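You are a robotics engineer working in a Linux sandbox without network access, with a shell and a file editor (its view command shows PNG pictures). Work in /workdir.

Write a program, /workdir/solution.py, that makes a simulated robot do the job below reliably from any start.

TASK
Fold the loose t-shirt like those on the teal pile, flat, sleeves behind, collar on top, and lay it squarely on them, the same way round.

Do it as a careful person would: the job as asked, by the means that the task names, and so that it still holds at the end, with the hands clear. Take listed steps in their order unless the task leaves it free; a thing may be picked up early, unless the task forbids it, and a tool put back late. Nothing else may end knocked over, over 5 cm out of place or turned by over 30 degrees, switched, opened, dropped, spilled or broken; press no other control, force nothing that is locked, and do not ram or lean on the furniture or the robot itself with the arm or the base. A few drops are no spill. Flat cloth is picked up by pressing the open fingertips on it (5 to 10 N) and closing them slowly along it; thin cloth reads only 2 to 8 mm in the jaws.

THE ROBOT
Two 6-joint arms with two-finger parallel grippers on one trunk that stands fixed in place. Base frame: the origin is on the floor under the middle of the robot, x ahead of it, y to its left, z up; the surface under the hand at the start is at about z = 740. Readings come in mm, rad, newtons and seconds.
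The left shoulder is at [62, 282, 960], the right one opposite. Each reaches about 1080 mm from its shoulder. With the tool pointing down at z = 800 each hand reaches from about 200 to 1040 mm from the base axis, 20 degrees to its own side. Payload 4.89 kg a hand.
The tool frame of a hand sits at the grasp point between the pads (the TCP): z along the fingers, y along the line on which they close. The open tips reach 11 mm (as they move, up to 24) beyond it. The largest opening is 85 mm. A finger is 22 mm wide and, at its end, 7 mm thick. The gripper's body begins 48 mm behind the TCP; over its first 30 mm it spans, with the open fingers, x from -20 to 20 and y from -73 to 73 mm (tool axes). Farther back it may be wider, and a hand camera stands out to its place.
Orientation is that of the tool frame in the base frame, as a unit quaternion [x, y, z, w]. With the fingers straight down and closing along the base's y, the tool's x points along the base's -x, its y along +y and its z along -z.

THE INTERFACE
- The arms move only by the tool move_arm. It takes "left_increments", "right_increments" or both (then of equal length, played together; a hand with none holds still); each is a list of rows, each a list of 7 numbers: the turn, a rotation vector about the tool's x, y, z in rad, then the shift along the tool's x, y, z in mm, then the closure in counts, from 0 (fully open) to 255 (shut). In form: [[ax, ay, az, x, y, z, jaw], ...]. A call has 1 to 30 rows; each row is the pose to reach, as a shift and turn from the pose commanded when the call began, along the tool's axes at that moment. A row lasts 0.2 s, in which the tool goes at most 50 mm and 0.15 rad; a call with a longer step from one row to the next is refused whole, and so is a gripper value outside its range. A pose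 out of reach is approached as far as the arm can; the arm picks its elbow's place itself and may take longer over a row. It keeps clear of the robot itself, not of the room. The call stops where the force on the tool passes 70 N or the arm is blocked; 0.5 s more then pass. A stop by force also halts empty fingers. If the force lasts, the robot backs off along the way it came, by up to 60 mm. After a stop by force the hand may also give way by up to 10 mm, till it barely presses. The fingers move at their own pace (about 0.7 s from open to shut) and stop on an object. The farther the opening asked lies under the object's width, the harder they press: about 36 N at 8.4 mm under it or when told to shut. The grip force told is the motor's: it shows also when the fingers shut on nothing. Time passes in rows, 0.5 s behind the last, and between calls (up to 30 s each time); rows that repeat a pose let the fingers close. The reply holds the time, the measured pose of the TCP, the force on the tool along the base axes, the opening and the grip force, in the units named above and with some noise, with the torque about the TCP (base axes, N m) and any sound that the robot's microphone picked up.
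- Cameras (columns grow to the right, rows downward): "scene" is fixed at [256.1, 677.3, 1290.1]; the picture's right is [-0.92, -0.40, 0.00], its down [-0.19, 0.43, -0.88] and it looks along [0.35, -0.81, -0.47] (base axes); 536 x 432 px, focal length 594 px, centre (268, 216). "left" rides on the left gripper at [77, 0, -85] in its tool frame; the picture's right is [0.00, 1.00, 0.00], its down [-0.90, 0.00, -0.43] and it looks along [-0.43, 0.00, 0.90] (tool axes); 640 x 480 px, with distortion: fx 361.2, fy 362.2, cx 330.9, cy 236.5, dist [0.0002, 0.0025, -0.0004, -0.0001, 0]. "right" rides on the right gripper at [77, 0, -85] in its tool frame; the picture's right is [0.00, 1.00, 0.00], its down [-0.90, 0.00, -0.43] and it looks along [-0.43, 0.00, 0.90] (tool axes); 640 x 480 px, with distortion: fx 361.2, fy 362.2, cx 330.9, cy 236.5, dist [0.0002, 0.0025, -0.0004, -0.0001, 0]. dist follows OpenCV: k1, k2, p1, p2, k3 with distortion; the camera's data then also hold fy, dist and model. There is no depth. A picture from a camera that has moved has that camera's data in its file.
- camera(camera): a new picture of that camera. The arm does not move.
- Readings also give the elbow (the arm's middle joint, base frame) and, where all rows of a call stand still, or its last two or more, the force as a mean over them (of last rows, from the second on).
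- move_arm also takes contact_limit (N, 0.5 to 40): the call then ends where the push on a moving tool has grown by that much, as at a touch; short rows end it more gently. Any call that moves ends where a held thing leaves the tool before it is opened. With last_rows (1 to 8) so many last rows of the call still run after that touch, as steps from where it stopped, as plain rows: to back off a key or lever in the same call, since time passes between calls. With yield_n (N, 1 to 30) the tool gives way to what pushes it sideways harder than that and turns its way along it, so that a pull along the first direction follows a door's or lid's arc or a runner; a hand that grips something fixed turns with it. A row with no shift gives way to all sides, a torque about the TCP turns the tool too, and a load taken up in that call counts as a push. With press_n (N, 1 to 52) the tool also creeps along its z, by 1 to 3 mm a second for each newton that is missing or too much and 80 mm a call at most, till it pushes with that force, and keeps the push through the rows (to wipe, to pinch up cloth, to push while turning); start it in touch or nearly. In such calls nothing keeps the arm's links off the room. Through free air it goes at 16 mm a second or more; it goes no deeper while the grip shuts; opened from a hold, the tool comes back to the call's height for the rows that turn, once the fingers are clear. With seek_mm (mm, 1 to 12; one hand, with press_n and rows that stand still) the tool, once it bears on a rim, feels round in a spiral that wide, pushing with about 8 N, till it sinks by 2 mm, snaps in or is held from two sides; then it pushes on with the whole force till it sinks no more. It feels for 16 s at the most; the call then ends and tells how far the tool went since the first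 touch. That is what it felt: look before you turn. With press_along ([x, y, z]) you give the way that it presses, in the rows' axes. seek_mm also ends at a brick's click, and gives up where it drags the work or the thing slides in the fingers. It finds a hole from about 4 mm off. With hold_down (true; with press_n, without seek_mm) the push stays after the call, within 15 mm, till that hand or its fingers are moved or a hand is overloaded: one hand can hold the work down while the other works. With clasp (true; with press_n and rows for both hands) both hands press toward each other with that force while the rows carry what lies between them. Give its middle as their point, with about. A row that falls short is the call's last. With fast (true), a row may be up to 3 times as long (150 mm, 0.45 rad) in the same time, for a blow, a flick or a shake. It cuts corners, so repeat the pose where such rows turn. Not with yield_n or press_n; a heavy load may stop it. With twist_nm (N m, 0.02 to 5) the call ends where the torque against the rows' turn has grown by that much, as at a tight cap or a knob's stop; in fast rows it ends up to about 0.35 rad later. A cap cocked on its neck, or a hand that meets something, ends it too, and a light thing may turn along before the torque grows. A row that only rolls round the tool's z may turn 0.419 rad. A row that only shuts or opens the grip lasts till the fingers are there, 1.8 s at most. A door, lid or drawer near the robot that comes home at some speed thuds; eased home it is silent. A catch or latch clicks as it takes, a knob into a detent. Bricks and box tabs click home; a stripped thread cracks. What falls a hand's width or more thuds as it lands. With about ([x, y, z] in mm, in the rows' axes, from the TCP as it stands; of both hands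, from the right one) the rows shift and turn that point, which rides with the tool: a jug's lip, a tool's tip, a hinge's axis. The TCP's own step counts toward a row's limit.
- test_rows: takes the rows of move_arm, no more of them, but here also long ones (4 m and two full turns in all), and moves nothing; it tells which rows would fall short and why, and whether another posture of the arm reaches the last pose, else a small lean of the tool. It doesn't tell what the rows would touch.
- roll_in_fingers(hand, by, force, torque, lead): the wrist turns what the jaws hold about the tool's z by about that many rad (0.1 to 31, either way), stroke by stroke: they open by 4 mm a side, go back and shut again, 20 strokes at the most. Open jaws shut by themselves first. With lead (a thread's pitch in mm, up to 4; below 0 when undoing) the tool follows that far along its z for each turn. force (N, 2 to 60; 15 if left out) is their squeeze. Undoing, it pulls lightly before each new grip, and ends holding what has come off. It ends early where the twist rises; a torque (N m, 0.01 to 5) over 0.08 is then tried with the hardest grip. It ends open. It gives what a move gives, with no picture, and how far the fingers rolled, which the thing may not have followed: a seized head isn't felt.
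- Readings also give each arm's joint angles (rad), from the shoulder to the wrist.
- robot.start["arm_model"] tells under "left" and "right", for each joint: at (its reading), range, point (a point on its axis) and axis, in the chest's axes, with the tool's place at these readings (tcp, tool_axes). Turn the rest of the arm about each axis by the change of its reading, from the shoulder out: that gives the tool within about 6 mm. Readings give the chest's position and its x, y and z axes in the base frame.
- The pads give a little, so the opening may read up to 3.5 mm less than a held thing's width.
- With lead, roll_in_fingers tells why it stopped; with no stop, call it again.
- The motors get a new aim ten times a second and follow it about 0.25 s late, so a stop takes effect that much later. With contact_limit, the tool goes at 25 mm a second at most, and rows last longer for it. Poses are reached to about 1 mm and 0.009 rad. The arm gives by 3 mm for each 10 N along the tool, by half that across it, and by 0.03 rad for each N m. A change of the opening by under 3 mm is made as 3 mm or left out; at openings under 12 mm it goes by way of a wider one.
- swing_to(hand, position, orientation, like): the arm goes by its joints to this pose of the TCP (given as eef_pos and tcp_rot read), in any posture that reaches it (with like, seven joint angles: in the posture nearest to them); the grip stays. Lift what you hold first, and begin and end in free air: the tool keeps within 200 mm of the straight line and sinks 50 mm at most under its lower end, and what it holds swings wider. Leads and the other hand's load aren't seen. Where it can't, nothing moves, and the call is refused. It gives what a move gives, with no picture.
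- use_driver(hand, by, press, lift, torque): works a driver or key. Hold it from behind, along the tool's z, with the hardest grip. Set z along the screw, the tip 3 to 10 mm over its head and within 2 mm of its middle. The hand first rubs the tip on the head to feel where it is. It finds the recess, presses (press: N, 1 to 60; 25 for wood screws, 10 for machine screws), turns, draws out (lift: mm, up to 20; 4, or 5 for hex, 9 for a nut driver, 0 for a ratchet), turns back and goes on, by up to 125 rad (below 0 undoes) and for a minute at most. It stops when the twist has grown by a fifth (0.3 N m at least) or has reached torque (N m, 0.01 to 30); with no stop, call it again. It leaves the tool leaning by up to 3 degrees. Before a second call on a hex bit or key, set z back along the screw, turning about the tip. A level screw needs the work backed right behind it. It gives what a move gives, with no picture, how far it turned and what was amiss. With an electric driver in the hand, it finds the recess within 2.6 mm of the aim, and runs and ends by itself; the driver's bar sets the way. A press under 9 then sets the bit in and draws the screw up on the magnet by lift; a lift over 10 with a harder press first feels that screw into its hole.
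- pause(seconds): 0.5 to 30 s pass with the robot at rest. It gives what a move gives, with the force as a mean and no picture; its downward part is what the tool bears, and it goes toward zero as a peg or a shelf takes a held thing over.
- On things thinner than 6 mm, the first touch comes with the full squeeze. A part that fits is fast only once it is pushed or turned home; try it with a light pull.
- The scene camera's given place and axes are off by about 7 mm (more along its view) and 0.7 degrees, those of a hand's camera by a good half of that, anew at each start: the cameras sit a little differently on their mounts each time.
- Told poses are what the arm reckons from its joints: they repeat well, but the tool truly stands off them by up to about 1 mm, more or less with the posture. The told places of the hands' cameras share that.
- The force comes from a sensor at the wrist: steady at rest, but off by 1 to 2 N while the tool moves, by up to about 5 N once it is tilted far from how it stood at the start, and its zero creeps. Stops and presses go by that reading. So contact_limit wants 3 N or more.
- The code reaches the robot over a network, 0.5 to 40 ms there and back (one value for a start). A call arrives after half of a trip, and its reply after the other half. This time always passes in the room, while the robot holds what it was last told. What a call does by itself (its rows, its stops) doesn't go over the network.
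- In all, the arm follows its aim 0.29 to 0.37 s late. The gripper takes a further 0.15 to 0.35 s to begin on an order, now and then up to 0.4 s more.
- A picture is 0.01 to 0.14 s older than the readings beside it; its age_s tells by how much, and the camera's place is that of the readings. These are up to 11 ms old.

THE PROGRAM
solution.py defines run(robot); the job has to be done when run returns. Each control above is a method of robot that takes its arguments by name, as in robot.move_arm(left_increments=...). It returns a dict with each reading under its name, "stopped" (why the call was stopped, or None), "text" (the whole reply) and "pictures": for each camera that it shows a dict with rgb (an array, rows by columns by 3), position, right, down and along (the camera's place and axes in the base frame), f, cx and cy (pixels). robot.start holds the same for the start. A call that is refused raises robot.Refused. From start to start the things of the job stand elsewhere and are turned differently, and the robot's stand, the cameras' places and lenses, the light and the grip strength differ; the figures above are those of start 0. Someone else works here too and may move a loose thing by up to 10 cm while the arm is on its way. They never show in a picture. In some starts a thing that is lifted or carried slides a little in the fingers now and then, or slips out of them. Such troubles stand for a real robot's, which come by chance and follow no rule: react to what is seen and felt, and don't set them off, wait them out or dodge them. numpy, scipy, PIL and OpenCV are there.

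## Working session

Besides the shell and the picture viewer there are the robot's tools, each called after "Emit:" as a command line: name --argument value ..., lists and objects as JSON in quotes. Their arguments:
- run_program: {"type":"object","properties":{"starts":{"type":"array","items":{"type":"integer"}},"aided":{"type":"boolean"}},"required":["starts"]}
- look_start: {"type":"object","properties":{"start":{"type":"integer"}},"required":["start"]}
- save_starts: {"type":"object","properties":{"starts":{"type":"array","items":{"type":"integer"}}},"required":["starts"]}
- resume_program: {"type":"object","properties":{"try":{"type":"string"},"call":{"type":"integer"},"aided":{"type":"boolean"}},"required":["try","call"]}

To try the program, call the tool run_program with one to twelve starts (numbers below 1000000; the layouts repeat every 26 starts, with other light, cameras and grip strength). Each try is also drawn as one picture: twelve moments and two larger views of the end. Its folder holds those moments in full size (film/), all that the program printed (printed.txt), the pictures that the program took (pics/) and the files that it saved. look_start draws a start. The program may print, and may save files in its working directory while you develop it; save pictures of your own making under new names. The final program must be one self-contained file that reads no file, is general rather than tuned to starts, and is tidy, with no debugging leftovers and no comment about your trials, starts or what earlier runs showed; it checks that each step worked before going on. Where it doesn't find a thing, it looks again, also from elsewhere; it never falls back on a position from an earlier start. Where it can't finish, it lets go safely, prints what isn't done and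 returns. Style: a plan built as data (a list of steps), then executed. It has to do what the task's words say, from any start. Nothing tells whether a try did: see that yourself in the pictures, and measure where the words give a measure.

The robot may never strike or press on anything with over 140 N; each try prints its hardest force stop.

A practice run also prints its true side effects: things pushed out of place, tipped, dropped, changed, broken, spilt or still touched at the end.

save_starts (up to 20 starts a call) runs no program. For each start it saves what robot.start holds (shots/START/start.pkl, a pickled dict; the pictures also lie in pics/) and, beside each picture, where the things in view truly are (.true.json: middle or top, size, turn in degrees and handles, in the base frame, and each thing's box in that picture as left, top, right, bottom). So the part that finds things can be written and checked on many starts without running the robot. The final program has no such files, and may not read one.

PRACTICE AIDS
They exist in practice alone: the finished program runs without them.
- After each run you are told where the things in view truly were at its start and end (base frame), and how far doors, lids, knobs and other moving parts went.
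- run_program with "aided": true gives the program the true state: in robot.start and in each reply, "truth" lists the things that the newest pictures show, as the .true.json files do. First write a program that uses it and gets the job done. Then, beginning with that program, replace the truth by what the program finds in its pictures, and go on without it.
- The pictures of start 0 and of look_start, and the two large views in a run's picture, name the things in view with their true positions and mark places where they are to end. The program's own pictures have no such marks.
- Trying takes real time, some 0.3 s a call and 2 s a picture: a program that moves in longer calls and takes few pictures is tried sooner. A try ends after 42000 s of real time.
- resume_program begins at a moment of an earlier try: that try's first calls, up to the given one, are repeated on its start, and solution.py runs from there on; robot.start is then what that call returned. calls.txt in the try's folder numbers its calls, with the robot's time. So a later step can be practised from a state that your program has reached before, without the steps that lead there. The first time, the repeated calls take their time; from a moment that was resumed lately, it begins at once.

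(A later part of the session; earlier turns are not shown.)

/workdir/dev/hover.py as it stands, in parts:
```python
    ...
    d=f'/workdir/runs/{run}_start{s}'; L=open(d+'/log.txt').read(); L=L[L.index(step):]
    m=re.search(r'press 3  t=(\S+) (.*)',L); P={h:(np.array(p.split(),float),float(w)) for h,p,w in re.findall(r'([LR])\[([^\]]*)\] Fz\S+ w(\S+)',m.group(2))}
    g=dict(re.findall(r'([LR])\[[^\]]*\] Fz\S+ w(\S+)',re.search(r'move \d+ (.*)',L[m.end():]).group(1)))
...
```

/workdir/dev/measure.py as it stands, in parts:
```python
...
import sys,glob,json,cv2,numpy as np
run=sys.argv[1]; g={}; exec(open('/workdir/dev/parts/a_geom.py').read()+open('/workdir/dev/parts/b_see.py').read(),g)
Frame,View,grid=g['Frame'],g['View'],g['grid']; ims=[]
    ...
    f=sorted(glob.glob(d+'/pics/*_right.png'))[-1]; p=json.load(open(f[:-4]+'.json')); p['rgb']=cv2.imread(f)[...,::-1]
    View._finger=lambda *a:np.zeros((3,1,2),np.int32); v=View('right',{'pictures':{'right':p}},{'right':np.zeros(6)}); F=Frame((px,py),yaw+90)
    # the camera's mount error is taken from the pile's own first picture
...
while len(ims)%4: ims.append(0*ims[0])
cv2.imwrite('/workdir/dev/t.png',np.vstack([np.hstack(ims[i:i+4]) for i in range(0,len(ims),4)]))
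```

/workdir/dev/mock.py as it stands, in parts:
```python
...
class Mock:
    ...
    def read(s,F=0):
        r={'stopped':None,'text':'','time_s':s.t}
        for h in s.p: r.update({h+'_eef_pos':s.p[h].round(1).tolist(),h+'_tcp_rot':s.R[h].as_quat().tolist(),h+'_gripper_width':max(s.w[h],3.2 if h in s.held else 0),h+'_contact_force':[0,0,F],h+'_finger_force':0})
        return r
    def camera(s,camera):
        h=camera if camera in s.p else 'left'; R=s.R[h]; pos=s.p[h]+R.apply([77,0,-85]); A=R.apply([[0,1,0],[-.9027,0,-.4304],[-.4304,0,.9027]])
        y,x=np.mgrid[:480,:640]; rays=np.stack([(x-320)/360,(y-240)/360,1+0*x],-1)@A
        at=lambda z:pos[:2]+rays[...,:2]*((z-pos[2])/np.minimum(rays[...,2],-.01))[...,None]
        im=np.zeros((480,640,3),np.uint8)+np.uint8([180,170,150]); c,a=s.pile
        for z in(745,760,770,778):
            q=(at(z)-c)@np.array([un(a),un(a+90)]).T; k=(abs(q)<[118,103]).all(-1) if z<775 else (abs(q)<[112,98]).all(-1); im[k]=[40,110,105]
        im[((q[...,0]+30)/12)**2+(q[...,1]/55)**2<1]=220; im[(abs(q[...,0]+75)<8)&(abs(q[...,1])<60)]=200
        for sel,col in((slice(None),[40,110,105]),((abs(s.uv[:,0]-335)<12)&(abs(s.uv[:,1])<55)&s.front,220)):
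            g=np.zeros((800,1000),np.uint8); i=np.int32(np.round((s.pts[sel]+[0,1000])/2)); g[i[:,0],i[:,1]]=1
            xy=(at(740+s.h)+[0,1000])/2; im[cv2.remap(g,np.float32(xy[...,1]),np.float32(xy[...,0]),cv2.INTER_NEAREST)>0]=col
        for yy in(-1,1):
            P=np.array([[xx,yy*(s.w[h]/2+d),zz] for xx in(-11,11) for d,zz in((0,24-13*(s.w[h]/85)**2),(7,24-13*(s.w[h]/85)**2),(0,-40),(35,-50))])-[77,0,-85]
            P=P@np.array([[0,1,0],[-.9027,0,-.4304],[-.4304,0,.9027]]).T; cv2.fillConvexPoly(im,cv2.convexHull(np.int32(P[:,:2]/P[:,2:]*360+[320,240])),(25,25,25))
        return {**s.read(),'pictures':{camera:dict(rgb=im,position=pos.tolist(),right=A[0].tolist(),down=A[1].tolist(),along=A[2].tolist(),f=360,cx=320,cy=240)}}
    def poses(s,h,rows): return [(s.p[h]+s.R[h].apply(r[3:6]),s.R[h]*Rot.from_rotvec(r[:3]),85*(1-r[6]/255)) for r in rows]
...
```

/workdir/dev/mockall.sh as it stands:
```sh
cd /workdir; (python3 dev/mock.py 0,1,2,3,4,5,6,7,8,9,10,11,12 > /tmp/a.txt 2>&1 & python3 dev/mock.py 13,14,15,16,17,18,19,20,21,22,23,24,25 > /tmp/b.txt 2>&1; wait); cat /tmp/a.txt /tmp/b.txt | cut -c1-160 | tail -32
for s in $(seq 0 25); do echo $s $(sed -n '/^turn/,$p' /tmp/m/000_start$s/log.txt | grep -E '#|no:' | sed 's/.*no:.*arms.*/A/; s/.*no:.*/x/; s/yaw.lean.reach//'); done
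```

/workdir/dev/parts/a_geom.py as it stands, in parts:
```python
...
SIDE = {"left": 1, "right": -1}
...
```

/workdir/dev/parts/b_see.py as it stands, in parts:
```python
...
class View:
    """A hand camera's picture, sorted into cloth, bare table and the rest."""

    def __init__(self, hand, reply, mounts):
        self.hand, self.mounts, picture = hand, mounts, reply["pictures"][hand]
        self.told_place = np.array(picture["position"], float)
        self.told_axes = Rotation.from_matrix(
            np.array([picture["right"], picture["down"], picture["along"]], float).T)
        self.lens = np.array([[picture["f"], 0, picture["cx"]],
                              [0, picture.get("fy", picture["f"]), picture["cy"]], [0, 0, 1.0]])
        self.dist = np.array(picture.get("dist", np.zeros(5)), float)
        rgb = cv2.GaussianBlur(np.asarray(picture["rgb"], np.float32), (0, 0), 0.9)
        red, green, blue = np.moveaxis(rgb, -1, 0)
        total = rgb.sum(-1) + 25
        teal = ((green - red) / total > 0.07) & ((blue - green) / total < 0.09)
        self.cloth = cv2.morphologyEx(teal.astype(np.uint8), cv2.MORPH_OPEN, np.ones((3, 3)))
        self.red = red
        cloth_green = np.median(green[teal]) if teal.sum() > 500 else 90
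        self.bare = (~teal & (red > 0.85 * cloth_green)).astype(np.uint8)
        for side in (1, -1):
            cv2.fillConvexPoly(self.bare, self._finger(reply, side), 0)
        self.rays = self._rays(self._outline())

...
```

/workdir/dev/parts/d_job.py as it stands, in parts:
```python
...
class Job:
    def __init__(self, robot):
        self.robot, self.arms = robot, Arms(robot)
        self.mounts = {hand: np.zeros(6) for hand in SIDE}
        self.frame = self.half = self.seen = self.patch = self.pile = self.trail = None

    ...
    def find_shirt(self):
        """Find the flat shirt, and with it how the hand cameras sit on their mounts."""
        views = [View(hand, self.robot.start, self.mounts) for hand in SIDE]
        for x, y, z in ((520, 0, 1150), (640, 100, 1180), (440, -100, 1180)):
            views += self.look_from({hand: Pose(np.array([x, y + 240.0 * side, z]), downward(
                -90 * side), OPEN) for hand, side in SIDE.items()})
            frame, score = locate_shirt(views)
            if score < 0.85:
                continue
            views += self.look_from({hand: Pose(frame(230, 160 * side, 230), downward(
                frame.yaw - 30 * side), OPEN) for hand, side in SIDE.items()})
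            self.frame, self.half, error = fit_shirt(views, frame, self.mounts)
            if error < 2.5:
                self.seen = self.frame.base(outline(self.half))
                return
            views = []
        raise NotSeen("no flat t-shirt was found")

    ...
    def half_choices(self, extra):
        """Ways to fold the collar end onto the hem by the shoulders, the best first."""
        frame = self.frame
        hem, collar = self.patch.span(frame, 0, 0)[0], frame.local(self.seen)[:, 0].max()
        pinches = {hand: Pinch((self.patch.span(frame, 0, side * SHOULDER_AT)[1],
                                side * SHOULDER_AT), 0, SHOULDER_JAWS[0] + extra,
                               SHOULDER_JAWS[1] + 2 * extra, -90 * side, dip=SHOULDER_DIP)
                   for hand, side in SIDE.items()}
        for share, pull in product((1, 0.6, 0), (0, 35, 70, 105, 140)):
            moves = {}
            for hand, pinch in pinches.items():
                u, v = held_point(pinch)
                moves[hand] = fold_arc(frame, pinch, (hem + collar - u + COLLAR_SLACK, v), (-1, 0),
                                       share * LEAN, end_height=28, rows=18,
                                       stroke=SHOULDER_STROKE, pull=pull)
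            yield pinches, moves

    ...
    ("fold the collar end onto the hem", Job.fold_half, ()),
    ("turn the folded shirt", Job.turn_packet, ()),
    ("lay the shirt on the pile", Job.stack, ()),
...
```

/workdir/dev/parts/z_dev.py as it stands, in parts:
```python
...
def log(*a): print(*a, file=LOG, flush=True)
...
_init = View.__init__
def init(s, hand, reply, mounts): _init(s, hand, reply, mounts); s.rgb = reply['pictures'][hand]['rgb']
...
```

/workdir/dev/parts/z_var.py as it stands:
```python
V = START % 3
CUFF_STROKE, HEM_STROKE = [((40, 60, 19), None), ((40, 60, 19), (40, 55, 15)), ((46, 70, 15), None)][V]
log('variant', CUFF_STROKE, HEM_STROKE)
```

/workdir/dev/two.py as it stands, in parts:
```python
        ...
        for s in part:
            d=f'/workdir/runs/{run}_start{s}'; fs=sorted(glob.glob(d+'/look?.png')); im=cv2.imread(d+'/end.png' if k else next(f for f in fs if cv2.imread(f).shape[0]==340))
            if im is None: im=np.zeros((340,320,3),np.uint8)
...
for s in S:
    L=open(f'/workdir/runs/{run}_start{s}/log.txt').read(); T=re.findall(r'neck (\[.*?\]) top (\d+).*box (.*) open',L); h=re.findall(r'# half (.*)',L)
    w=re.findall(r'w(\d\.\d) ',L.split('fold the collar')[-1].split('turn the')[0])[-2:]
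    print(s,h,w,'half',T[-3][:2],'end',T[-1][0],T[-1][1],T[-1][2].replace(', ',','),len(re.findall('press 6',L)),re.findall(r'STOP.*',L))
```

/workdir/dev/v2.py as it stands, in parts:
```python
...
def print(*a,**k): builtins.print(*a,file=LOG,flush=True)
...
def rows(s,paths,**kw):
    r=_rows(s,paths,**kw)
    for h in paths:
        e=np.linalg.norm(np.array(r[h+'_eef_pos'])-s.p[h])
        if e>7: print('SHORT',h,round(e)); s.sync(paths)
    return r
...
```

Emit:
run_program --starts '[627,681,660,639,679,682,631,676,653,629,662,671]' --aided true

```text
start 627: the program crashed; ended at 3 s after 2 calls; force stops 0; side effects: none; picture: runs/019_start627/film.png
truly, at the start (base frame, mm): teal t-shirt middle [497.0, -31.0, 742.0], its own corners (two of the hem, then the upper outer ends) [[224.0, -192.0, 742.0], [252.0, 171.0, 742.0], [645.0, 233.0, 743.0], [602.0, -314.0, 743.0]], the middle of its top edge [720.0, -48.0, 742.0], 100% lying open; folded teal t-shirt middle [499.0, -508.0, 771.0], turned -112.0 degrees; folded teal t-shirt middle [509.0, -505.0, 750.0], turned -114.0 degrees
truly, at the end (base frame, mm): teal t-shirt middle [497.0, -31.0, 742.0], its own corners (two of the hem, then the upper outer ends) [[224.0, -192.0, 742.0], [252.0, 171.0, 742.0], [645.0, 233.0, 743.0], [602.0, -314.0, 743.0]], the middle of its top edge [720.0, -48.0, 742.0], 100% lying open
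Traceback (most recent call last):
  File "solution.py", line 918, in run
    step(job, *arguments)
    ~~~~^^^^^^^^^^^^^^^^^
  File "solution.py", line 986, in go
    try: step(job, *a)
         ~~~~^^^^^^^^^
  File "solution.py", line 614, in find_shirt
    views += self.look_from({hand: Pose(np.array([x, y + 240.0 * side, z]), downward(
             ~~~~~~~~~~~~~~^^^^^^^^^^^^^^^^^^^^^^^^^^^^^^^^^^^^^^^^^^^^^^^^^^^^^^^^^^
  File "solution.py", line 578, in look_from
    return self.views(poses)
           ~~~~~~~~~~^^^^^^^
  File "solution.py", line 963, in views
    def views(s, *a): VIEWS[0] = _views(s, *a); return VIEWS[0]
                                 ~~~~~~^^^^^^^
  File "solution.py", line 574, in views
    return [View(hand, self.robot.camera(camera=hand), self.mounts) for hand in hands]
            ~~~~^^^^^^^^^^^^^^^^^^^^^^^^^^^^^^^^^^^^^^^^^^^^^^^^^^^
  File "solution.py", line 935, in init
    def init(s, hand, reply, mounts): _init(s, hand, reply, mounts); s.rgb = reply['pictures'][hand]['rgb']
                                      ~~~~~^^^^^^^^^^^^^^^^^^^^^^^^
  File "solution.py", line 120, in __init__
    cv2.fillConvexPoly(self.bare, self._finger(reply, side), 0)
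                                  ~~~~~~~~~~~~^^^^^^^^^^^^^
  File "solution.py", line 125, in _finger
    opening = reply[self.hand + "_gripper_width"]
              ~~~~~^^^^^^^^^^^^^^^^^^^^^^^^^^^^^^
KeyError: 'left_gripper_width'

start 681: the program crashed; ended at 3 s after 2 calls; force stops 0; side effects: none; picture: runs/019_start681/film.png
truly, at the start (base frame, mm): teal t-shirt middle [547.0, -29.0, 742.0], its own corners (two of the hem, then the upper outer ends) [[271.0, -186.0, 742.0], [306.0, 177.0, 742.0], [699.0, 233.0, 743.0], [648.0, -314.0, 743.0]], the middle of its top edge [770.0, -50.0, 742.0], 100% lying open; folded teal t-shirt middle [431.0, -448.0, 771.0], turned -78.0 degrees; folded teal t-shirt middle [442.0, -436.0, 750.0], turned -80.0 degrees
truly, at the end (base frame, mm): teal t-shirt middle [547.0, -29.0, 742.0], its own corners (two of the hem, then the upper outer ends) [[271.0, -186.0, 742.0], [306.0, 177.0, 742.0], [699.0, 233.0, 743.0], [648.0, -314.0, 743.0]], the middle of its top edge [770.0, -50.0, 742.0], 100% lying open; folded teal t-shirt middle [431.0, -448.0, 771.0], turned -78.0 degrees
Traceback (most recent call last):
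  File "solution.py", line 918, in run
    step(job, *arguments)
    ~~~~^^^^^^^^^^^^^^^^^
  File "solution.py", line 986, in go
    try: step(job, *a)
         ~~~~^^^^^^^^^
  File "solution.py", line 614, in find_shirt
    views += self.look_from({hand: Pose(np.array([x, y + 240.0 * side, z]), downward(
             ~~~~~~~~~~~~~~^^^^^^^^^^^^^^^^^^^^^^^^^^^^^^^^^^^^^^^^^^^^^^^^^^^^^^^^^^
  File "solution.py", line 578, in look_from
    return self.views(poses)
           ~~~~~~~~~~^^^^^^^
  File "solution.py", line 963, in views
    def views(s, *a): VIEWS[0] = _views(s, *a); return VIEWS[0]
                                 ~~~~~~^^^^^^^
  File "solution.py", line 574, in views
    return [View(hand, self.robot.camera(camera=hand), self.mounts) for hand in hands]
            ~~~~^^^^^^^^^^^^^^^^^^^^^^^^^^^^^^^^^^^^^^^^^^^^^^^^^^^
  File "solution.py", line 935, in init
    def init(s, hand, reply, mounts): _init(s, hand, reply, mounts); s.rgb = reply['pictures'][hand]['rgb']
                                      ~~~~~^^^^^^^^^^^^^^^^^^^^^^^^
  File "solution.py", line 120, in __init__
    cv2.fillConvexPoly(self.bare, self._finger(reply, side), 0)
                                  ~~~~~~~~~~~~^^^^^^^^^^^^^
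  File "solution.py", line 125, in _finger
    opening = reply[self.hand + "_gripper_width"]
              ~~~~~^^^^^^^^^^^^^^^^^^^^^^^^^^^^^^
KeyError: 'left_gripper_width'

start 660: the program crashed; ended at 3 s after 2 calls; force stops 0; side effects: none; picture: runs/019_start660/film.png
truly, at the start (base frame, mm): teal t-shirt middle [482.0, -89.0, 742.0], its own corners (two of the hem, then the upper outer ends) [[219.0, -267.0, 742.0], [226.0, 98.0, 742.0], [614.0, 183.0, 743.0], [604.0, -366.0, 743.0]], the middle of its top edge [706.0, -93.0, 742.0], 100% lying open; folded teal t-shirt middle [404.0, -559.0, 771.0], turned -92.0 degrees; folded teal t-shirt middle [413.0, -557.0, 750.0], turned -94.0 degrees
truly, at the end (base frame, mm): teal t-shirt middle [482.0, -89.0, 742.0], its own corners (two of the hem, then the upper outer ends) [[219.0, -267.0, 742.0], [226.0, 98.0, 742.0], [614.0, 183.0, 743.0], [604.0, -366.0, 743.0]], the middle of its top edge [706.0, -93.0, 742.0], 100% lying open
Traceback (most recent call last):
  File "solution.py", line 918, in run
    step(job, *arguments)
    ~~~~^^^^^^^^^^^^^^^^^
  File "solution.py", line 986, in go
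    try: step(job, *a)
         ~~~~^^^^^^^^^
  File "solution.py", line 614, in find_shirt
    views += self.look_from({hand: Pose(np.array([x, y + 240.0 * side, z]), downward(
             ~~~~~~~~~~~~~~^^^^^^^^^^^^^^^^^^^^^^^^^^^^^^^^^^^^^^^^^^^^^^^^^^^^^^^^^^
  File "solution.py", line 578, in look_from
    return self.views(poses)
           ~~~~~~~~~~^^^^^^^
  File "solution.py", line 963, in views
    def views(s, *a): VIEWS[0] = _views(s, *a); return VIEWS[0]
                                 ~~~~~~^^^^^^^
  File "solution.py", line 574, in views
    return [View(hand, self.robot.camera(camera=hand), self.mounts) for hand in hands]
            ~~~~^^^^^^^^^^^^^^^^^^^^^^^^^^^^^^^^^^^^^^^^^^^^^^^^^^^
  File "solution.py", line 935, in init
    def init(s, hand, reply, mounts): _init(s, hand, reply, mounts); s.rgb = reply['pictures'][hand]['rgb']
                                      ~~~~~^^^^^^^^^^^^^^^^^^^^^^^^
  File "solution.py", line 120, in __init__
    cv2.fillConvexPoly(self.bare, self._finger(reply, side), 0)
                                  ~~~~~~~~~~~~^^^^^^^^^^^^^
  File "solution.py", line 125, in _finger
    opening = reply[self.hand + "_gripper_width"]
              ~~~~~^^^^^^^^^^^^^^^^^^^^^^^^^^^^^^
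KeyError: 'left_gripper_width'

start 639: the program crashed; ended at 3 s after 2 calls; force stops 0; side effects: none; picture: runs/019_start639/film.png
truly, at the start (base frame, mm): teal t-shirt middle [494.0, 63.0, 742.0], its own corners (two of the hem, then the upper outer ends) [[208.0, -76.0, 742.0], [267.0, 284.0, 742.0], [663.0, 313.0, 743.0], [575.0, -229.0, 743.0]], the middle of its top edge [715.0, 27.0, 742.0], 100% lying open; folded teal t-shirt middle [469.0, -423.0, 771.0], turned -102.0 degrees; folded teal t-shirt middle [479.0, -427.0, 750.0], turned -104.0 degrees
truly, at the end (base frame, mm): teal t-shirt middle [494.0, 63.0, 742.0], its own corners (two of the hem, then the upper outer ends) [[208.0, -76.0, 742.0], [267.0, 284.0, 742.0], [663.0, 313.0, 743.0], [575.0, -229.0, 743.0]], the middle of its top edge [715.0, 27.0, 742.0], 100% lying open; folded teal t-shirt middle [469.0, -423.0, 771.0], turned -102.0 degrees; folded teal t-shirt middle [479.0, -427.0, 750.0], turned -104.0 degrees
Traceback (most recent call last):
  File "solution.py", line 918, in run
    step(job, *arguments)
    ~~~~^^^^^^^^^^^^^^^^^
  File "solution.py", line 986, in go
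    try: step(job, *a)
         ~~~~^^^^^^^^^
  File "solution.py", line 614, in find_shirt
    views += self.look_from({hand: Pose(np.array([x, y + 240.0 * side, z]), downward(
             ~~~~~~~~~~~~~~^^^^^^^^^^^^^^^^^^^^^^^^^^^^^^^^^^^^^^^^^^^^^^^^^^^^^^^^^^
  File "solution.py", line 578, in look_from
    return self.views(poses)
           ~~~~~~~~~~^^^^^^^
  File "solution.py", line 963, in views
    def views(s, *a): VIEWS[0] = _views(s, *a); return VIEWS[0]
                                 ~~~~~~^^^^^^^
  File "solution.py", line 574, in views
    return [View(hand, self.robot.camera(camera=hand), self.mounts) for hand in hands]
            ~~~~^^^^^^^^^^^^^^^^^^^^^^^^^^^^^^^^^^^^^^^^^^^^^^^^^^^
  File "solution.py", line 935, in init
    def init(s, hand, reply, mounts): _init(s, hand, reply, mounts); s.rgb = reply['pictures'][hand]['rgb']
                                      ~~~~~^^^^^^^^^^^^^^^^^^^^^^^^
  File "solution.py", line 120, in __init__
    cv2.fillConvexPoly(self.bare, self._finger(reply, side), 0)
                                  ~~~~~~~~~~~~^^^^^^^^^^^^^
  File "solution.py", line 125, in _finger
    opening = reply[self.hand + "_gripper_width"]
              ~~~~~^^^^^^^^^^^^^^^^^^^^^^^^^^^^^^
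KeyError: 'left_gripper_width'

start 679: the program crashed; ended at 3 s after 2 calls; force stops 0; side effects: none; picture: runs/019_start679/film.png
truly, at the start (base frame, mm): teal t-shirt middle [497.0, -31.0, 742.0], its own corners (two of the hem, then the upper outer ends) [[224.0, -192.0, 742.0], [252.0, 171.0, 742.0], [645.0, 233.0, 743.0], [602.0, -314.0, 743.0]], the middle of its top edge [720.0, -48.0, 742.0], 100% lying open; folded teal t-shirt middle [499.0, -508.0, 771.0], turned -112.0 degrees; folded teal t-shirt middle [509.0, -505.0, 750.0], turned -114.0 degrees
truly, at the end (base frame, mm): teal t-shirt middle [497.0, -31.0, 742.0], its own corners (two of the hem, then the upper outer ends) [[224.0, -192.0, 742.0], [252.0, 171.0, 742.0], [645.0, 233.0, 743.0], [602.0, -314.0, 743.0]], the middle of its top edge [720.0, -48.0, 742.0], 100% lying open
Traceback (most recent call last):
  File "solution.py", line 918, in run
    step(job, *arguments)
    ~~~~^^^^^^^^^^^^^^^^^
  File "solution.py", line 986, in go
    try: step(job, *a)
         ~~~~^^^^^^^^^
  File "solution.py", line 614, in find_shirt
    views += self.look_from({hand: Pose(np.array([x, y + 240.0 * side, z]), downward(
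             ~~~~~~~~~~~~~~^^^^^^^^^^^^^^^^^^^^^^^^^^^^^^^^^^^^^^^^^^^^^^^^^^^^^^^^^^
  File "solution.py", line 578, in look_from
    return self.views(poses)
           ~~~~~~~~~~^^^^^^^
  File "solution.py", line 963, in views
    def views(s, *a): VIEWS[0] = _views(s, *a); return VIEWS[0]
                                 ~~~~~~^^^^^^^
  File "solution.py", line 574, in views
    return [View(hand, self.robot.camera(camera=hand), self.mounts) for hand in hands]
            ~~~~^^^^^^^^^^^^^^^^^^^^^^^^^^^^^^^^^^^^^^^^^^^^^^^^^^^
  File "solution.py", line 935, in init
    def init(s, hand, reply, mounts): _init(s, hand, reply, mounts); s.rgb = reply['pictures'][hand]['rgb']
                                      ~~~~~^^^^^^^^^^^^^^^^^^^^^^^^
  File "solution.py", line 120, in __init__
    cv2.fillConvexPoly(self.bare, self._finger(reply, side), 0)
                                  ~~~~~~~~~~~~^^^^^^^^^^^^^
  File "solution.py", line 125, in _finger
    opening = reply[self.hand + "_gripper_width"]
              ~~~~~^^^^^^^^^^^^^^^^^^^^^^^^^^^^^^
KeyError: 'left_gripper_width'

start 682: the program crashed; ended at 3 s after 2 calls; force stops 0; side effects: none; picture: runs/019_start682/film.png
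truly, at the start (base frame, mm): teal t-shirt middle [531.0, 20.0, 742.0], its own corners (two of the hem, then the upper outer ends) [[277.0, -170.0, 742.0], [266.0, 194.0, 742.0], [649.0, 299.0, 743.0], [666.0, -250.0, 743.0]], the middle of its top edge [755.0, 27.0, 742.0], 100% lying open; folded teal t-shirt middle [510.0, -477.0, 771.0], turned -73.0 degrees; folded teal t-shirt middle [520.0, -464.0, 750.0], turned -75.0 degrees
truly, at the end (base frame, mm): teal t-shirt middle [531.0, 20.0, 742.0], its own corners (two of the hem, then the upper outer ends) [[277.0, -170.0, 742.0], [266.0, 194.0, 742.0], [649.0, 299.0, 743.0], [666.0, -250.0, 743.0]], the middle of its top edge [755.0, 27.0, 742.0], 100% lying open; folded teal t-shirt middle [510.0, -477.0, 771.0], turned -73.0 degrees
Traceback (most recent call last):
  File "solution.py", line 918, in run
    step(job, *arguments)
    ~~~~^^^^^^^^^^^^^^^^^
  File "solution.py", line 986, in go
    try: step(job, *a)
         ~~~~^^^^^^^^^
  File "solution.py", line 614, in find_shirt
    views += self.look_from({hand: Pose(np.array([x, y + 240.0 * side, z]), downward(
             ~~~~~~~~~~~~~~^^^^^^^^^^^^^^^^^^^^^^^^^^^^^^^^^^^^^^^^^^^^^^^^^^^^^^^^^^
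  File "solution.py", line 578, in look_from
    return self.views(poses)
           ~~~~~~~~~~^^^^^^^
  File "solution.py", line 963, in views
    def views(s, *a): VIEWS[0] = _views(s, *a); return VIEWS[0]
                                 ~~~~~~^^^^^^^
  File "solution.py", line 574, in views
    return [View(hand, self.robot.camera(camera=hand), self.mounts) for hand in hands]
            ~~~~^^^^^^^^^^^^^^^^^^^^^^^^^^^^^^^^^^^^^^^^^^^^^^^^^^^
  File "solution.py", line 935, in init
    def init(s, hand, reply, mounts): _init(s, hand, reply, mounts); s.rgb = reply['pictures'][hand]['rgb']
                                      ~~~~~^^^^^^^^^^^^^^^^^^^^^^^^
  File "solution.py", line 120, in __init__
    cv2.fillConvexPoly(self.bare, self._finger(reply, side), 0)
                                  ~~~~~~~~~~~~^^^^^^^^^^^^^
  File "solution.py", line 125, in _finger
    opening = reply[self.hand + "_gripper_width"]
              ~~~~~^^^^^^^^^^^^^^^^^^^^^^^^^^^^^^
KeyError: 'left_gripper_width'

start 631: the program crashed; ended at 3 s after 2 calls; force stops 0; side effects: none; picture: runs/019_start631/film.png
truly, at the start (base frame, mm): teal t-shirt middle [613.0, -5.0, 742.0], its own corners (two of the hem, then the upper outer ends) [[355.0, -189.0, 742.0], [352.0, 176.0, 743.0], [738.0, 270.0, 743.0], [742.0, -278.0, 743.0]], the middle of its top edge [837.0, -3.0, 742.0], 100% lying open; folded teal t-shirt middle [439.0, -443.0, 771.0], turned -106.0 degrees; folded teal t-shirt middle [449.0, -444.0, 750.0], turned -109.0 degrees
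truly, at the end (base frame, mm): teal t-shirt middle [613.0, -5.0, 742.0], its own corners (two of the hem, then the upper outer ends) [[355.0, -189.0, 742.0], [352.0, 176.0, 743.0], [738.0, 270.0, 743.0], [742.0, -278.0, 743.0]], the middle of its top edge [837.0, -3.0, 742.0], 100% lying open; folded teal t-shirt middle [439.0, -443.0, 771.0], turned -106.0 degrees
Traceback (most recent call last):
  File "solution.py", line 918, in run
    step(job, *arguments)
    ~~~~^^^^^^^^^^^^^^^^^
  File "solution.py", line 986, in go
    try: step(job, *a)
         ~~~~^^^^^^^^^
  File "solution.py", line 614, in find_shirt
    views += self.look_from({hand: Pose(np.array([x, y + 240.0 * side, z]), downward(
             ~~~~~~~~~~~~~~^^^^^^^^^^^^^^^^^^^^^^^^^^^^^^^^^^^^^^^^^^^^^^^^^^^^^^^^^^
  File "solution.py", line 578, in look_from
    return self.views(poses)
           ~~~~~~~~~~^^^^^^^
  File "solution.py", line 963, in views
    def views(s, *a): VIEWS[0] = _views(s, *a); return VIEWS[0]
                                 ~~~~~~^^^^^^^
  File "solution.py", line 574, in views
    return [View(hand, self.robot.camera(camera=hand), self.mounts) for hand in hands]
            ~~~~^^^^^^^^^^^^^^^^^^^^^^^^^^^^^^^^^^^^^^^^^^^^^^^^^^^
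  File "solution.py", line 935, in init
    def init(s, hand, reply, mounts): _init(s, hand, reply, mounts); s.rgb = reply['pictures'][hand]['rgb']
                                      ~~~~~^^^^^^^^^^^^^^^^^^^^^^^^
  File "solution.py", line 120, in __init__
    cv2.fillConvexPoly(self.bare, self._finger(reply, side), 0)
                                  ~~~~~~~~~~~~^^^^^^^^^^^^^
  File "solution.py", line 125, in _finger
    opening = reply[self.hand + "_gripper_width"]
              ~~~~~^^^^^^^^^^^^^^^^^^^^^^^^^^^^^^
KeyError: 'left_gripper_width'

start 676: the program crashed; ended at 3 s after 2 calls; force stops 0; side effects: none; picture: runs/019_start676/film.png
truly, at the start (base frame, mm): teal t-shirt middle [540.0, 104.0, 742.0], its own corners (two of the hem, then the upper outer ends) [[310.0, -115.0, 742.0], [256.0, 246.0, 742.0], [625.0, 394.0, 743.0], [706.0, -149.0, 743.0]], the middle of its top edge [761.0, 136.0, 742.0], 100% lying open; folded teal t-shirt middle [463.0, -438.0, 771.0], turned -67.0 degrees; folded teal t-shirt middle [470.0, -428.0, 750.0], turned -69.0 degrees
truly, at the end (base frame, mm): teal t-shirt middle [540.0, 104.0, 742.0], its own corners (two of the hem, then the upper outer ends) [[310.0, -115.0, 742.0], [256.0, 246.0, 742.0], [625.0, 394.0, 743.0], [706.0, -149.0, 743.0]], the middle of its top edge [761.0, 136.0, 742.0], 100% lying open; folded teal t-shirt middle [463.0, -438.0, 771.0], turned -67.0 degrees; folded teal t-shirt middle [470.0, -428.0, 750.0], turned -69.0 degrees
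Traceback (most recent call last):
  File "solution.py", line 918, in run
    step(job, *arguments)
    ~~~~^^^^^^^^^^^^^^^^^
  File "solution.py", line 986, in go
    try: step(job, *a)
         ~~~~^^^^^^^^^
  File "solution.py", line 614, in find_shirt
    views += self.look_from({hand: Pose(np.array([x, y + 240.0 * side, z]), downward(
             ~~~~~~~~~~~~~~^^^^^^^^^^^^^^^^^^^^^^^^^^^^^^^^^^^^^^^^^^^^^^^^^^^^^^^^^^
  File "solution.py", line 578, in look_from
    return self.views(poses)
           ~~~~~~~~~~^^^^^^^
  File "solution.py", line 963, in views
    def views(s, *a): VIEWS[0] = _views(s, *a); return VIEWS[0]
                                 ~~~~~~^^^^^^^
  File "solution.py", line 574, in views
    return [View(hand, self.robot.camera(camera=hand), self.mounts) for hand in hands]
            ~~~~^^^^^^^^^^^^^^^^^^^^^^^^^^^^^^^^^^^^^^^^^^^^^^^^^^^
  File "solution.py", line 935, in init
    def init(s, hand, reply, mounts): _init(s, hand, reply, mounts); s.rgb = reply['pictures'][hand]['rgb']
                                      ~~~~~^^^^^^^^^^^^^^^^^^^^^^^^
  File "solution.py", line 120, in __init__
    cv2.fillConvexPoly(self.bare, self._finger(reply, side), 0)
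                                  ~~~~~~~~~~~~^^^^^^^^^^^^^
  File "solution.py", line 125, in _finger
    opening = reply[self.hand + "_gripper_width"]
              ~~~~~^^^^^^^^^^^^^^^^^^^^^^^^^^^^^^
KeyError: 'left_gripper_width'

start 653: the program crashed; ended at 3 s after 2 calls; force stops 0; side effects: none; picture: runs/019_start653/film.png
truly, at the start (base frame, mm): teal t-shirt middle [497.0, -31.0, 742.0], its own corners (two of the hem, then the upper outer ends) [[224.0, -192.0, 742.0], [252.0, 171.0, 742.0], [645.0, 233.0, 743.0], [602.0, -314.0, 743.0]], the middle of its top edge [720.0, -48.0, 742.0], 100% lying open; folded teal t-shirt middle [499.0, -508.0, 771.0], turned -112.0 degrees; folded teal t-shirt middle [509.0, -505.0, 750.0], turned -114.0 degrees
truly, at the end (base frame, mm): teal t-shirt middle [497.0, -31.0, 742.0], its own corners (two of the hem, then the upper outer ends) [[224.0, -192.0, 742.0], [252.0, 171.0, 742.0], [645.0, 233.0, 743.0], [602.0, -314.0, 743.0]], the middle of its top edge [720.0, -48.0, 742.0], 100% lying open
Traceback (most recent call last):
  File "solution.py", line 918, in run
    step(job, *arguments)
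    ~~~~^^^^^^^^^^^^^^^^^
  File "solution.py", line 986, in go
    try: step(job, *a)
         ~~~~^^^^^^^^^
  File "solution.py", line 614, in find_shirt
    views += self.look_from({hand: Pose(np.array([x, y + 240.0 * side, z]), downward(
             ~~~~~~~~~~~~~~^^^^^^^^^^^^^^^^^^^^^^^^^^^^^^^^^^^^^^^^^^^^^^^^^^^^^^^^^^
  File "solution.py", line 578, in look_from
    return self.views(poses)
           ~~~~~~~~~~^^^^^^^
  File "solution.py", line 963, in views
    def views(s, *a): VIEWS[0] = _views(s, *a); return VIEWS[0]
                                 ~~~~~~^^^^^^^
  File "solution.py", line 574, in views
    return [View(hand, self.robot.camera(camera=hand), self.mounts) for hand in hands]
            ~~~~^^^^^^^^^^^^^^^^^^^^^^^^^^^^^^^^^^^^^^^^^^^^^^^^^^^
  File "solution.py", line 935, in init
    def init(s, hand, reply, mounts): _init(s, hand, reply, mounts); s.rgb = reply['pictures'][hand]['rgb']
                                      ~~~~~^^^^^^^^^^^^^^^^^^^^^^^^
  File "solution.py", line 120, in __init__
    cv2.fillConvexPoly(self.bare, self._finger(reply, side), 0)
                                  ~~~~~~~~~~~~^^^^^^^^^^^^^
  File "solution.py", line 125, in _finger
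    opening = reply[self.hand + "_gripper_width"]
              ~~~~~^^^^^^^^^^^^^^^^^^^^^^^^^^^^^^
KeyError: 'left_gripper_width'

start 629: the program crashed; ended at 3 s after 2 calls; force stops 0; side effects: none; picture: runs/019_start629/film.png
truly, at the start (base frame, mm): teal t-shirt middle [547.0, -29.0, 742.0], its own corners (two of the hem, then the upper outer ends) [[271.0, -186.0, 742.0], [306.0, 177.0, 742.0], [699.0, 233.0, 743.0], [648.0, -314.0, 743.0]], the middle of its top edge [770.0, -50.0, 742.0], 100% lying open; folded teal t-shirt middle [431.0, -448.0, 771.0], turned -78.0 degrees; folded teal t-shirt middle [442.0, -436.0, 750.0], turned -80.0 degrees
truly, at the end (base frame, mm): teal t-shirt middle [547.0, -29.0, 742.0], its own corners (two of the hem, then the upper outer ends) [[271.0, -186.0, 742.0], [306.0, 177.0, 742.0], [699.0, 233.0, 743.0], [648.0, -314.0, 743.0]], the middle of its top edge [770.0, -50.0, 742.0], 100% lying open; folded teal t-shirt middle [431.0, -448.0, 771.0], turned -78.0 degrees
Traceback (most recent call last):
  File "solution.py", line 918, in run
    step(job, *arguments)
    ~~~~^^^^^^^^^^^^^^^^^
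  File "solution.py", line 986, in go
    try: step(job, *a)
         ~~~~^^^^^^^^^
  File "solution.py", line 614, in find_shirt
    views += self.look_from({hand: Pose(np.array([x, y + 240.0 * side, z]), downward(
             ~~~~~~~~~~~~~~^^^^^^^^^^^^^^^^^^^^^^^^^^^^^^^^^^^^^^^^^^^^^^^^^^^^^^^^^^
  File "solution.py", line 578, in look_from
    return self.views(poses)
           ~~~~~~~~~~^^^^^^^
  File "solution.py", line 963, in views
    def views(s, *a): VIEWS[0] = _views(s, *a); return VIEWS[0]
                                 ~~~~~~^^^^^^^
  File "solution.py", line 574, in views
    return [View(hand, self.robot.camera(camera=hand), self.mounts) for hand in hands]
            ~~~~^^^^^^^^^^^^^^^^^^^^^^^^^^^^^^^^^^^^^^^^^^^^^^^^^^^
  File "solution.py", line 935, in init
    def init(s, hand, reply, mounts): _init(s, hand, reply, mounts); s.rgb = reply['pictures'][hand]['rgb']
                                      ~~~~~^^^^^^^^^^^^^^^^^^^^^^^^
  File "solution.py", line 120, in __init__
    cv2.fillConvexPoly(self.bare, self._finger(reply, side), 0)
                                  ~~~~~~~~~~~~^^^^^^^^^^^^^
  File "solution.py", line 125, in _finger
    opening = reply[self.hand + "_gripper_width"]
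              ~~~~~^^^^^^^^^^^^^^^^^^^^^^^^^^^^^^
KeyError: 'left_gripper_width'

start 662: the program crashed; ended at 3 s after 2 calls; force stops 0; side effects: none; picture: runs/019_start662/film.png
truly, at the start (base frame, mm): teal t-shirt middle [595.0, 33.0, 742.0], its own corners (two of the hem, then the upper outer ends) [[336.0, -150.0, 742.0], [335.0, 215.0, 742.0], [721.0, 308.0, 743.0], [723.0, -241.0, 743.0]], the middle of its top edge [819.0, 34.0, 742.0], 100% lying open; folded teal t-shirt middle [534.0, -488.0, 771.0], turned -60.0 degrees; folded teal t-shirt middle [540.0, -480.0, 750.0], turned -62.0 degrees
truly, at the end (base frame, mm): teal t-shirt middle [595.0, 33.0, 742.0], its own corners (two of the hem, then the upper outer ends) [[336.0, -150.0, 742.0], [335.0, 215.0, 742.0], [721.0, 308.0, 743.0], [723.0, -241.0, 743.0]], the middle of its top edge [819.0, 34.0, 742.0], 100% lying open
Traceback (most recent call last):
  File "solution.py", line 918, in run
    step(job, *arguments)
    ~~~~^^^^^^^^^^^^^^^^^
  File "solution.py", line 986, in go
    try: step(job, *a)
         ~~~~^^^^^^^^^
  File "solution.py", line 614, in find_shirt
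    views += self.look_from({hand: Pose(np.array([x, y + 240.0 * side, z]), downward(
             ~~~~~~~~~~~~~~^^^^^^^^^^^^^^^^^^^^^^^^^^^^^^^^^^^^^^^^^^^^^^^^^^^^^^^^^^
  File "solution.py", line 578, in look_from
    return self.views(poses)
           ~~~~~~~~~~^^^^^^^
  File "solution.py", line 963, in views
    def views(s, *a): VIEWS[0] = _views(s, *a); return VIEWS[0]
                                 ~~~~~~^^^^^^^
  File "solution.py", line 574, in views
    return [View(hand, self.robot.camera(camera=hand), self.mounts) for hand in hands]
            ~~~~^^^^^^^^^^^^^^^^^^^^^^^^^^^^^^^^^^^^^^^^^^^^^^^^^^^
  File "solution.py", line 935, in init
    def init(s, hand, reply, mounts): _init(s, hand, reply, mounts); s.rgb = reply['pictures'][hand]['rgb']
                                      ~~~~~^^^^^^^^^^^^^^^^^^^^^^^^
  File "solution.py", line 120, in __init__
    cv2.fillConvexPoly(self.bare, self._finger(reply, side), 0)
                                  ~~~~~~~~~~~~^^^^^^^^^^^^^
  File "solution.py", line 125, in _finger
    opening = reply[self.hand + "_gripper_width"]
              ~~~~~^^^^^^^^^^^^^^^^^^^^^^^^^^^^^^
KeyError: 'left_gripper_width'

start 671: the program crashed; ended at 3 s after 2 calls; force stops 0; side effects: none; picture: runs/019_start671/film.png
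truly, at the start (base frame, mm): teal t-shirt middle [547.0, 34.0, 742.0], its own corners (two of the hem, then the upper outer ends) [[260.0, -101.0, 742.0], [322.0, 258.0, 742.0], [719.0, 283.0, 743.0], [625.0, -258.0, 743.0]], the middle of its top edge [768.0, -4.0, 742.0], 100% lying open; folded teal t-shirt middle [478.0, -435.0, 771.0], turned -106.0 degrees; folded teal t-shirt middle [487.0, -435.0, 750.0], turned -109.0 degrees
truly, at the end (base frame, mm): teal t-shirt middle [547.0, 34.0, 742.0], its own corners (two of the hem, then the upper outer ends) [[260.0, -101.0, 742.0], [322.0, 258.0, 742.0], [719.0, 283.0, 743.0], [625.0, -258.0, 743.0]], the middle of its top edge [768.0, -4.0, 742.0], 100% lying open; folded teal t-shirt middle [478.0, -435.0, 771.0], turned -106.0 degrees; folded teal t-shirt middle [487.0, -435.0, 750.0], turned -109.0 degrees
Traceback (most recent call last):
  File "solution.py", line 918, in run
    step(job, *arguments)
    ~~~~^^^^^^^^^^^^^^^^^
  File "solution.py", line 986, in go
    try: step(job, *a)
         ~~~~^^^^^^^^^
  File "solution.py", line 614, in find_shirt
    views += self.look_from({hand: Pose(np.array([x, y + 240.0 * side, z]), downward(
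             ~~~~~~~~~~~~~~^^^^^^^^^^^^^^^^^^^^^^^^^^^^^^^^^^^^^^^^^^^^^^^^^^^^^^^^^^
  File "solution.py", line 578, in look_from
    return self.views(poses)
           ~~~~~~~~~~^^^^^^^
  File "solution.py", line 963, in views
    def views(s, *a): VIEWS[0] = _views(s, *a); return VIEWS[0]
                                 ~~~~~~^^^^^^^
  File "solution.py", line 574, in views
    return [View(hand, self.robot.camera(camera=hand), self.mounts) for hand in hands]
            ~~~~^^^^^^^^^^^^^^^^^^^^^^^^^^^^^^^^^^^^^^^^^^^^^^^^^^^
  File "solution.py", line 935, in init
    def init(s, hand, reply, mounts): _init(s, hand, reply, mounts); s.rgb = reply['pictures'][hand]['rgb']
                                      ~~~~~^^^^^^^^^^^^^^^^^^^^^^^^
  File "solution.py", line 120, in __init__
    cv2.fillConvexPoly(self.bare, self._finger(reply, side), 0)
                                  ~~~~~~~~~~~~^^^^^^^^^^^^^
  File "solution.py", line 125, in _finger
    opening = reply[self.hand + "_gripper_width"]
              ~~~~~^^^^^^^^^^^^^^^^^^^^^^^^^^^^^^
KeyError: 'left_gripper_width'
```

```bash
cd /workdir; cat > dev/three.py <<'E'
import cv2,numpy as np,glob,sys,re
run=sys.argv[1]; S=sys.argv[2:]; rows=[]
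for part in (S[:6],S[6:]):
    for k in range(3):
        r=[]
        for s in part:
            d=f'/workdir/runs/{run}_start{s}'; fs=sorted(glob.glob(d+'/look?.png')); flat=[f for f in fs if cv2.imread(f).shape[0]>340]; pk=[f for f in fs if f not in flat]
            im=cv2.imread((flat[-1],pk[0] if pk else '',d+'/end.png')[k])
            if im is None: im=np.zeros((340,320,3),np.uint8)
            if k==2: im=im[::-1,::-1].copy()
            im=np.vstack([im[20:250],im[470:540]]) if k==0 else im[25:-25]
            im=cv2.resize(im[:,15:-15],None,fx=.72,fy=.72,interpolation=cv2.INTER_AREA); cv2.putText(im,s+(' strip',' half',' end')[k],(3,12),0,.45,(0,0,255),1); r.append(im)
        rows.append(np.hstack(r))
cv2.imwrite('/workdir/dev/t.png',np.vstack(rows))
for s in S:
    L=open(f'/workdir/runs/{run}_start{s}/log.txt').read(); T=re.findall(r'neck (\[.*?\]) top (\d+).*box (.*) open',L); a,b=L.split('fold the collar')
    w=re.findall(r'w(\d\.\d) ',b.split('turn the')[0])[-2:]; sd=re.findall(r'sides (.*) ends',a)[-1]; sd=' '.join('%.0f/%.0f'%tuple(map(float,p.split())) for p in re.findall(r'\[([^\]]*)\]',sd)[::2])
    print(s,sd,'|',*w,'|',*(['tops',[int(t[1]) for t in T[1:]],'neck',T[-3][0],T[-1][0],T[-1][2].replace(', ',',')] if T else []),len(re.findall('press 6',L)),*re.findall(r'STOP.*',L))
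E
python3 dev/three.py 019 627 681 660 639 679 682 631 676 653 629 662 671
```

```text
Traceback (most recent call last):
  File "/workdir/dev/three.py", line 8, in <module>
    im=cv2.imread((flat[-1],pk[0] if pk else '',d+'/end.png')[k])
                   ~~~~^^^^
IndexError: list index out of range
```

View /workdir/dev/t.png

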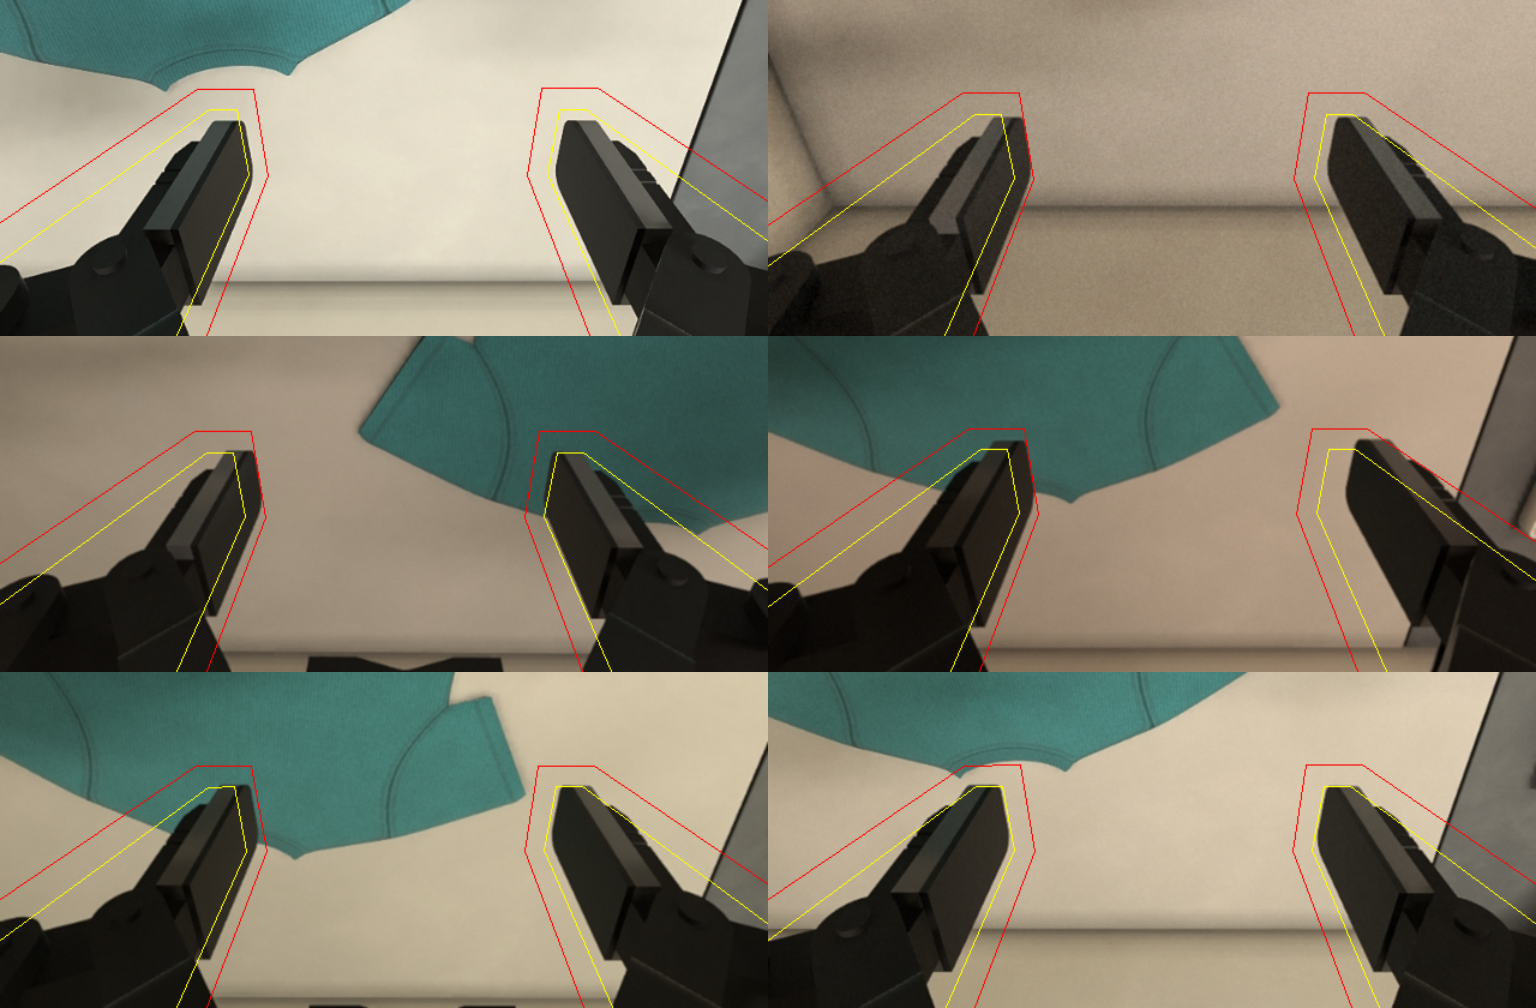

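```bash
cd /workdir; python3 - <<'E'
def edit(p,pairs):
    s=open(p).read()
    for a,b in pairs:
        assert a in s,a
        s=s.replace(a,b)
    open(p,'w').write(s)
edit('dev/parts/b_see.py',[('''    def __init__(self, hand, reply, mounts):
        self.hand, self.mounts, picture = hand, mounts, reply["pictures"][hand]
''','''    def __init__(self, hand, picture, reading, mounts):
        self.hand, self.mounts = hand, mounts
'''),('reply','reading')])
edit('dev/parts/d_job.py',[('''        return [View(hand, self.robot.camera(camera=hand), self.mounts) for hand in hands]''','''        return [View(hand, self.robot.camera(camera=hand)["pictures"][hand], self.arms.reading,
                     self.mounts) for hand in hands]'''),
('''        views = [View(hand, self.robot.start, self.mounts) for hand in SIDE]''','''        start = self.robot.start
        views = [View(hand, start["pictures"][hand], start, self.mounts) for hand in SIDE]''')])
edit('dev/parts/z_dev.py',[('''def init(s, hand, reply, mounts): _init(s, hand, reply, mounts); s.rgb = reply['pictures'][hand]['rgb']''','''def init(s, hand, picture, *a): _init(s, hand, picture, *a); s.rgb = picture['rgb']''')])
edit('dev/measure.py',[("View('right',{'pictures':{'right':p}},","View('right',p,None,")])
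edit('dev/mock.py',[("return {**s.read(),'pictures'","return {'pictures'")])
E
sh dev/mk.sh z_dev.py z_var.py; python3 dev/mock.py 3,8; python3 dev/measure.py 017 | head -2
```

```text
3 t=156 [-143. -104.] [112. 104.] []
8 t=167 [-142. -104.] [113. 105.] []
520 u -122  114 v -102  113  rect 235 x 210 turn  1.4 fill 0.93  true mid [-17.   4.] neck [98. 10.]
521 u -120  121 v -117  102  rect 239 x 219 turn -0.4 fill 0.95  true mid [-11.  -4.] neck [96. -7.]
```

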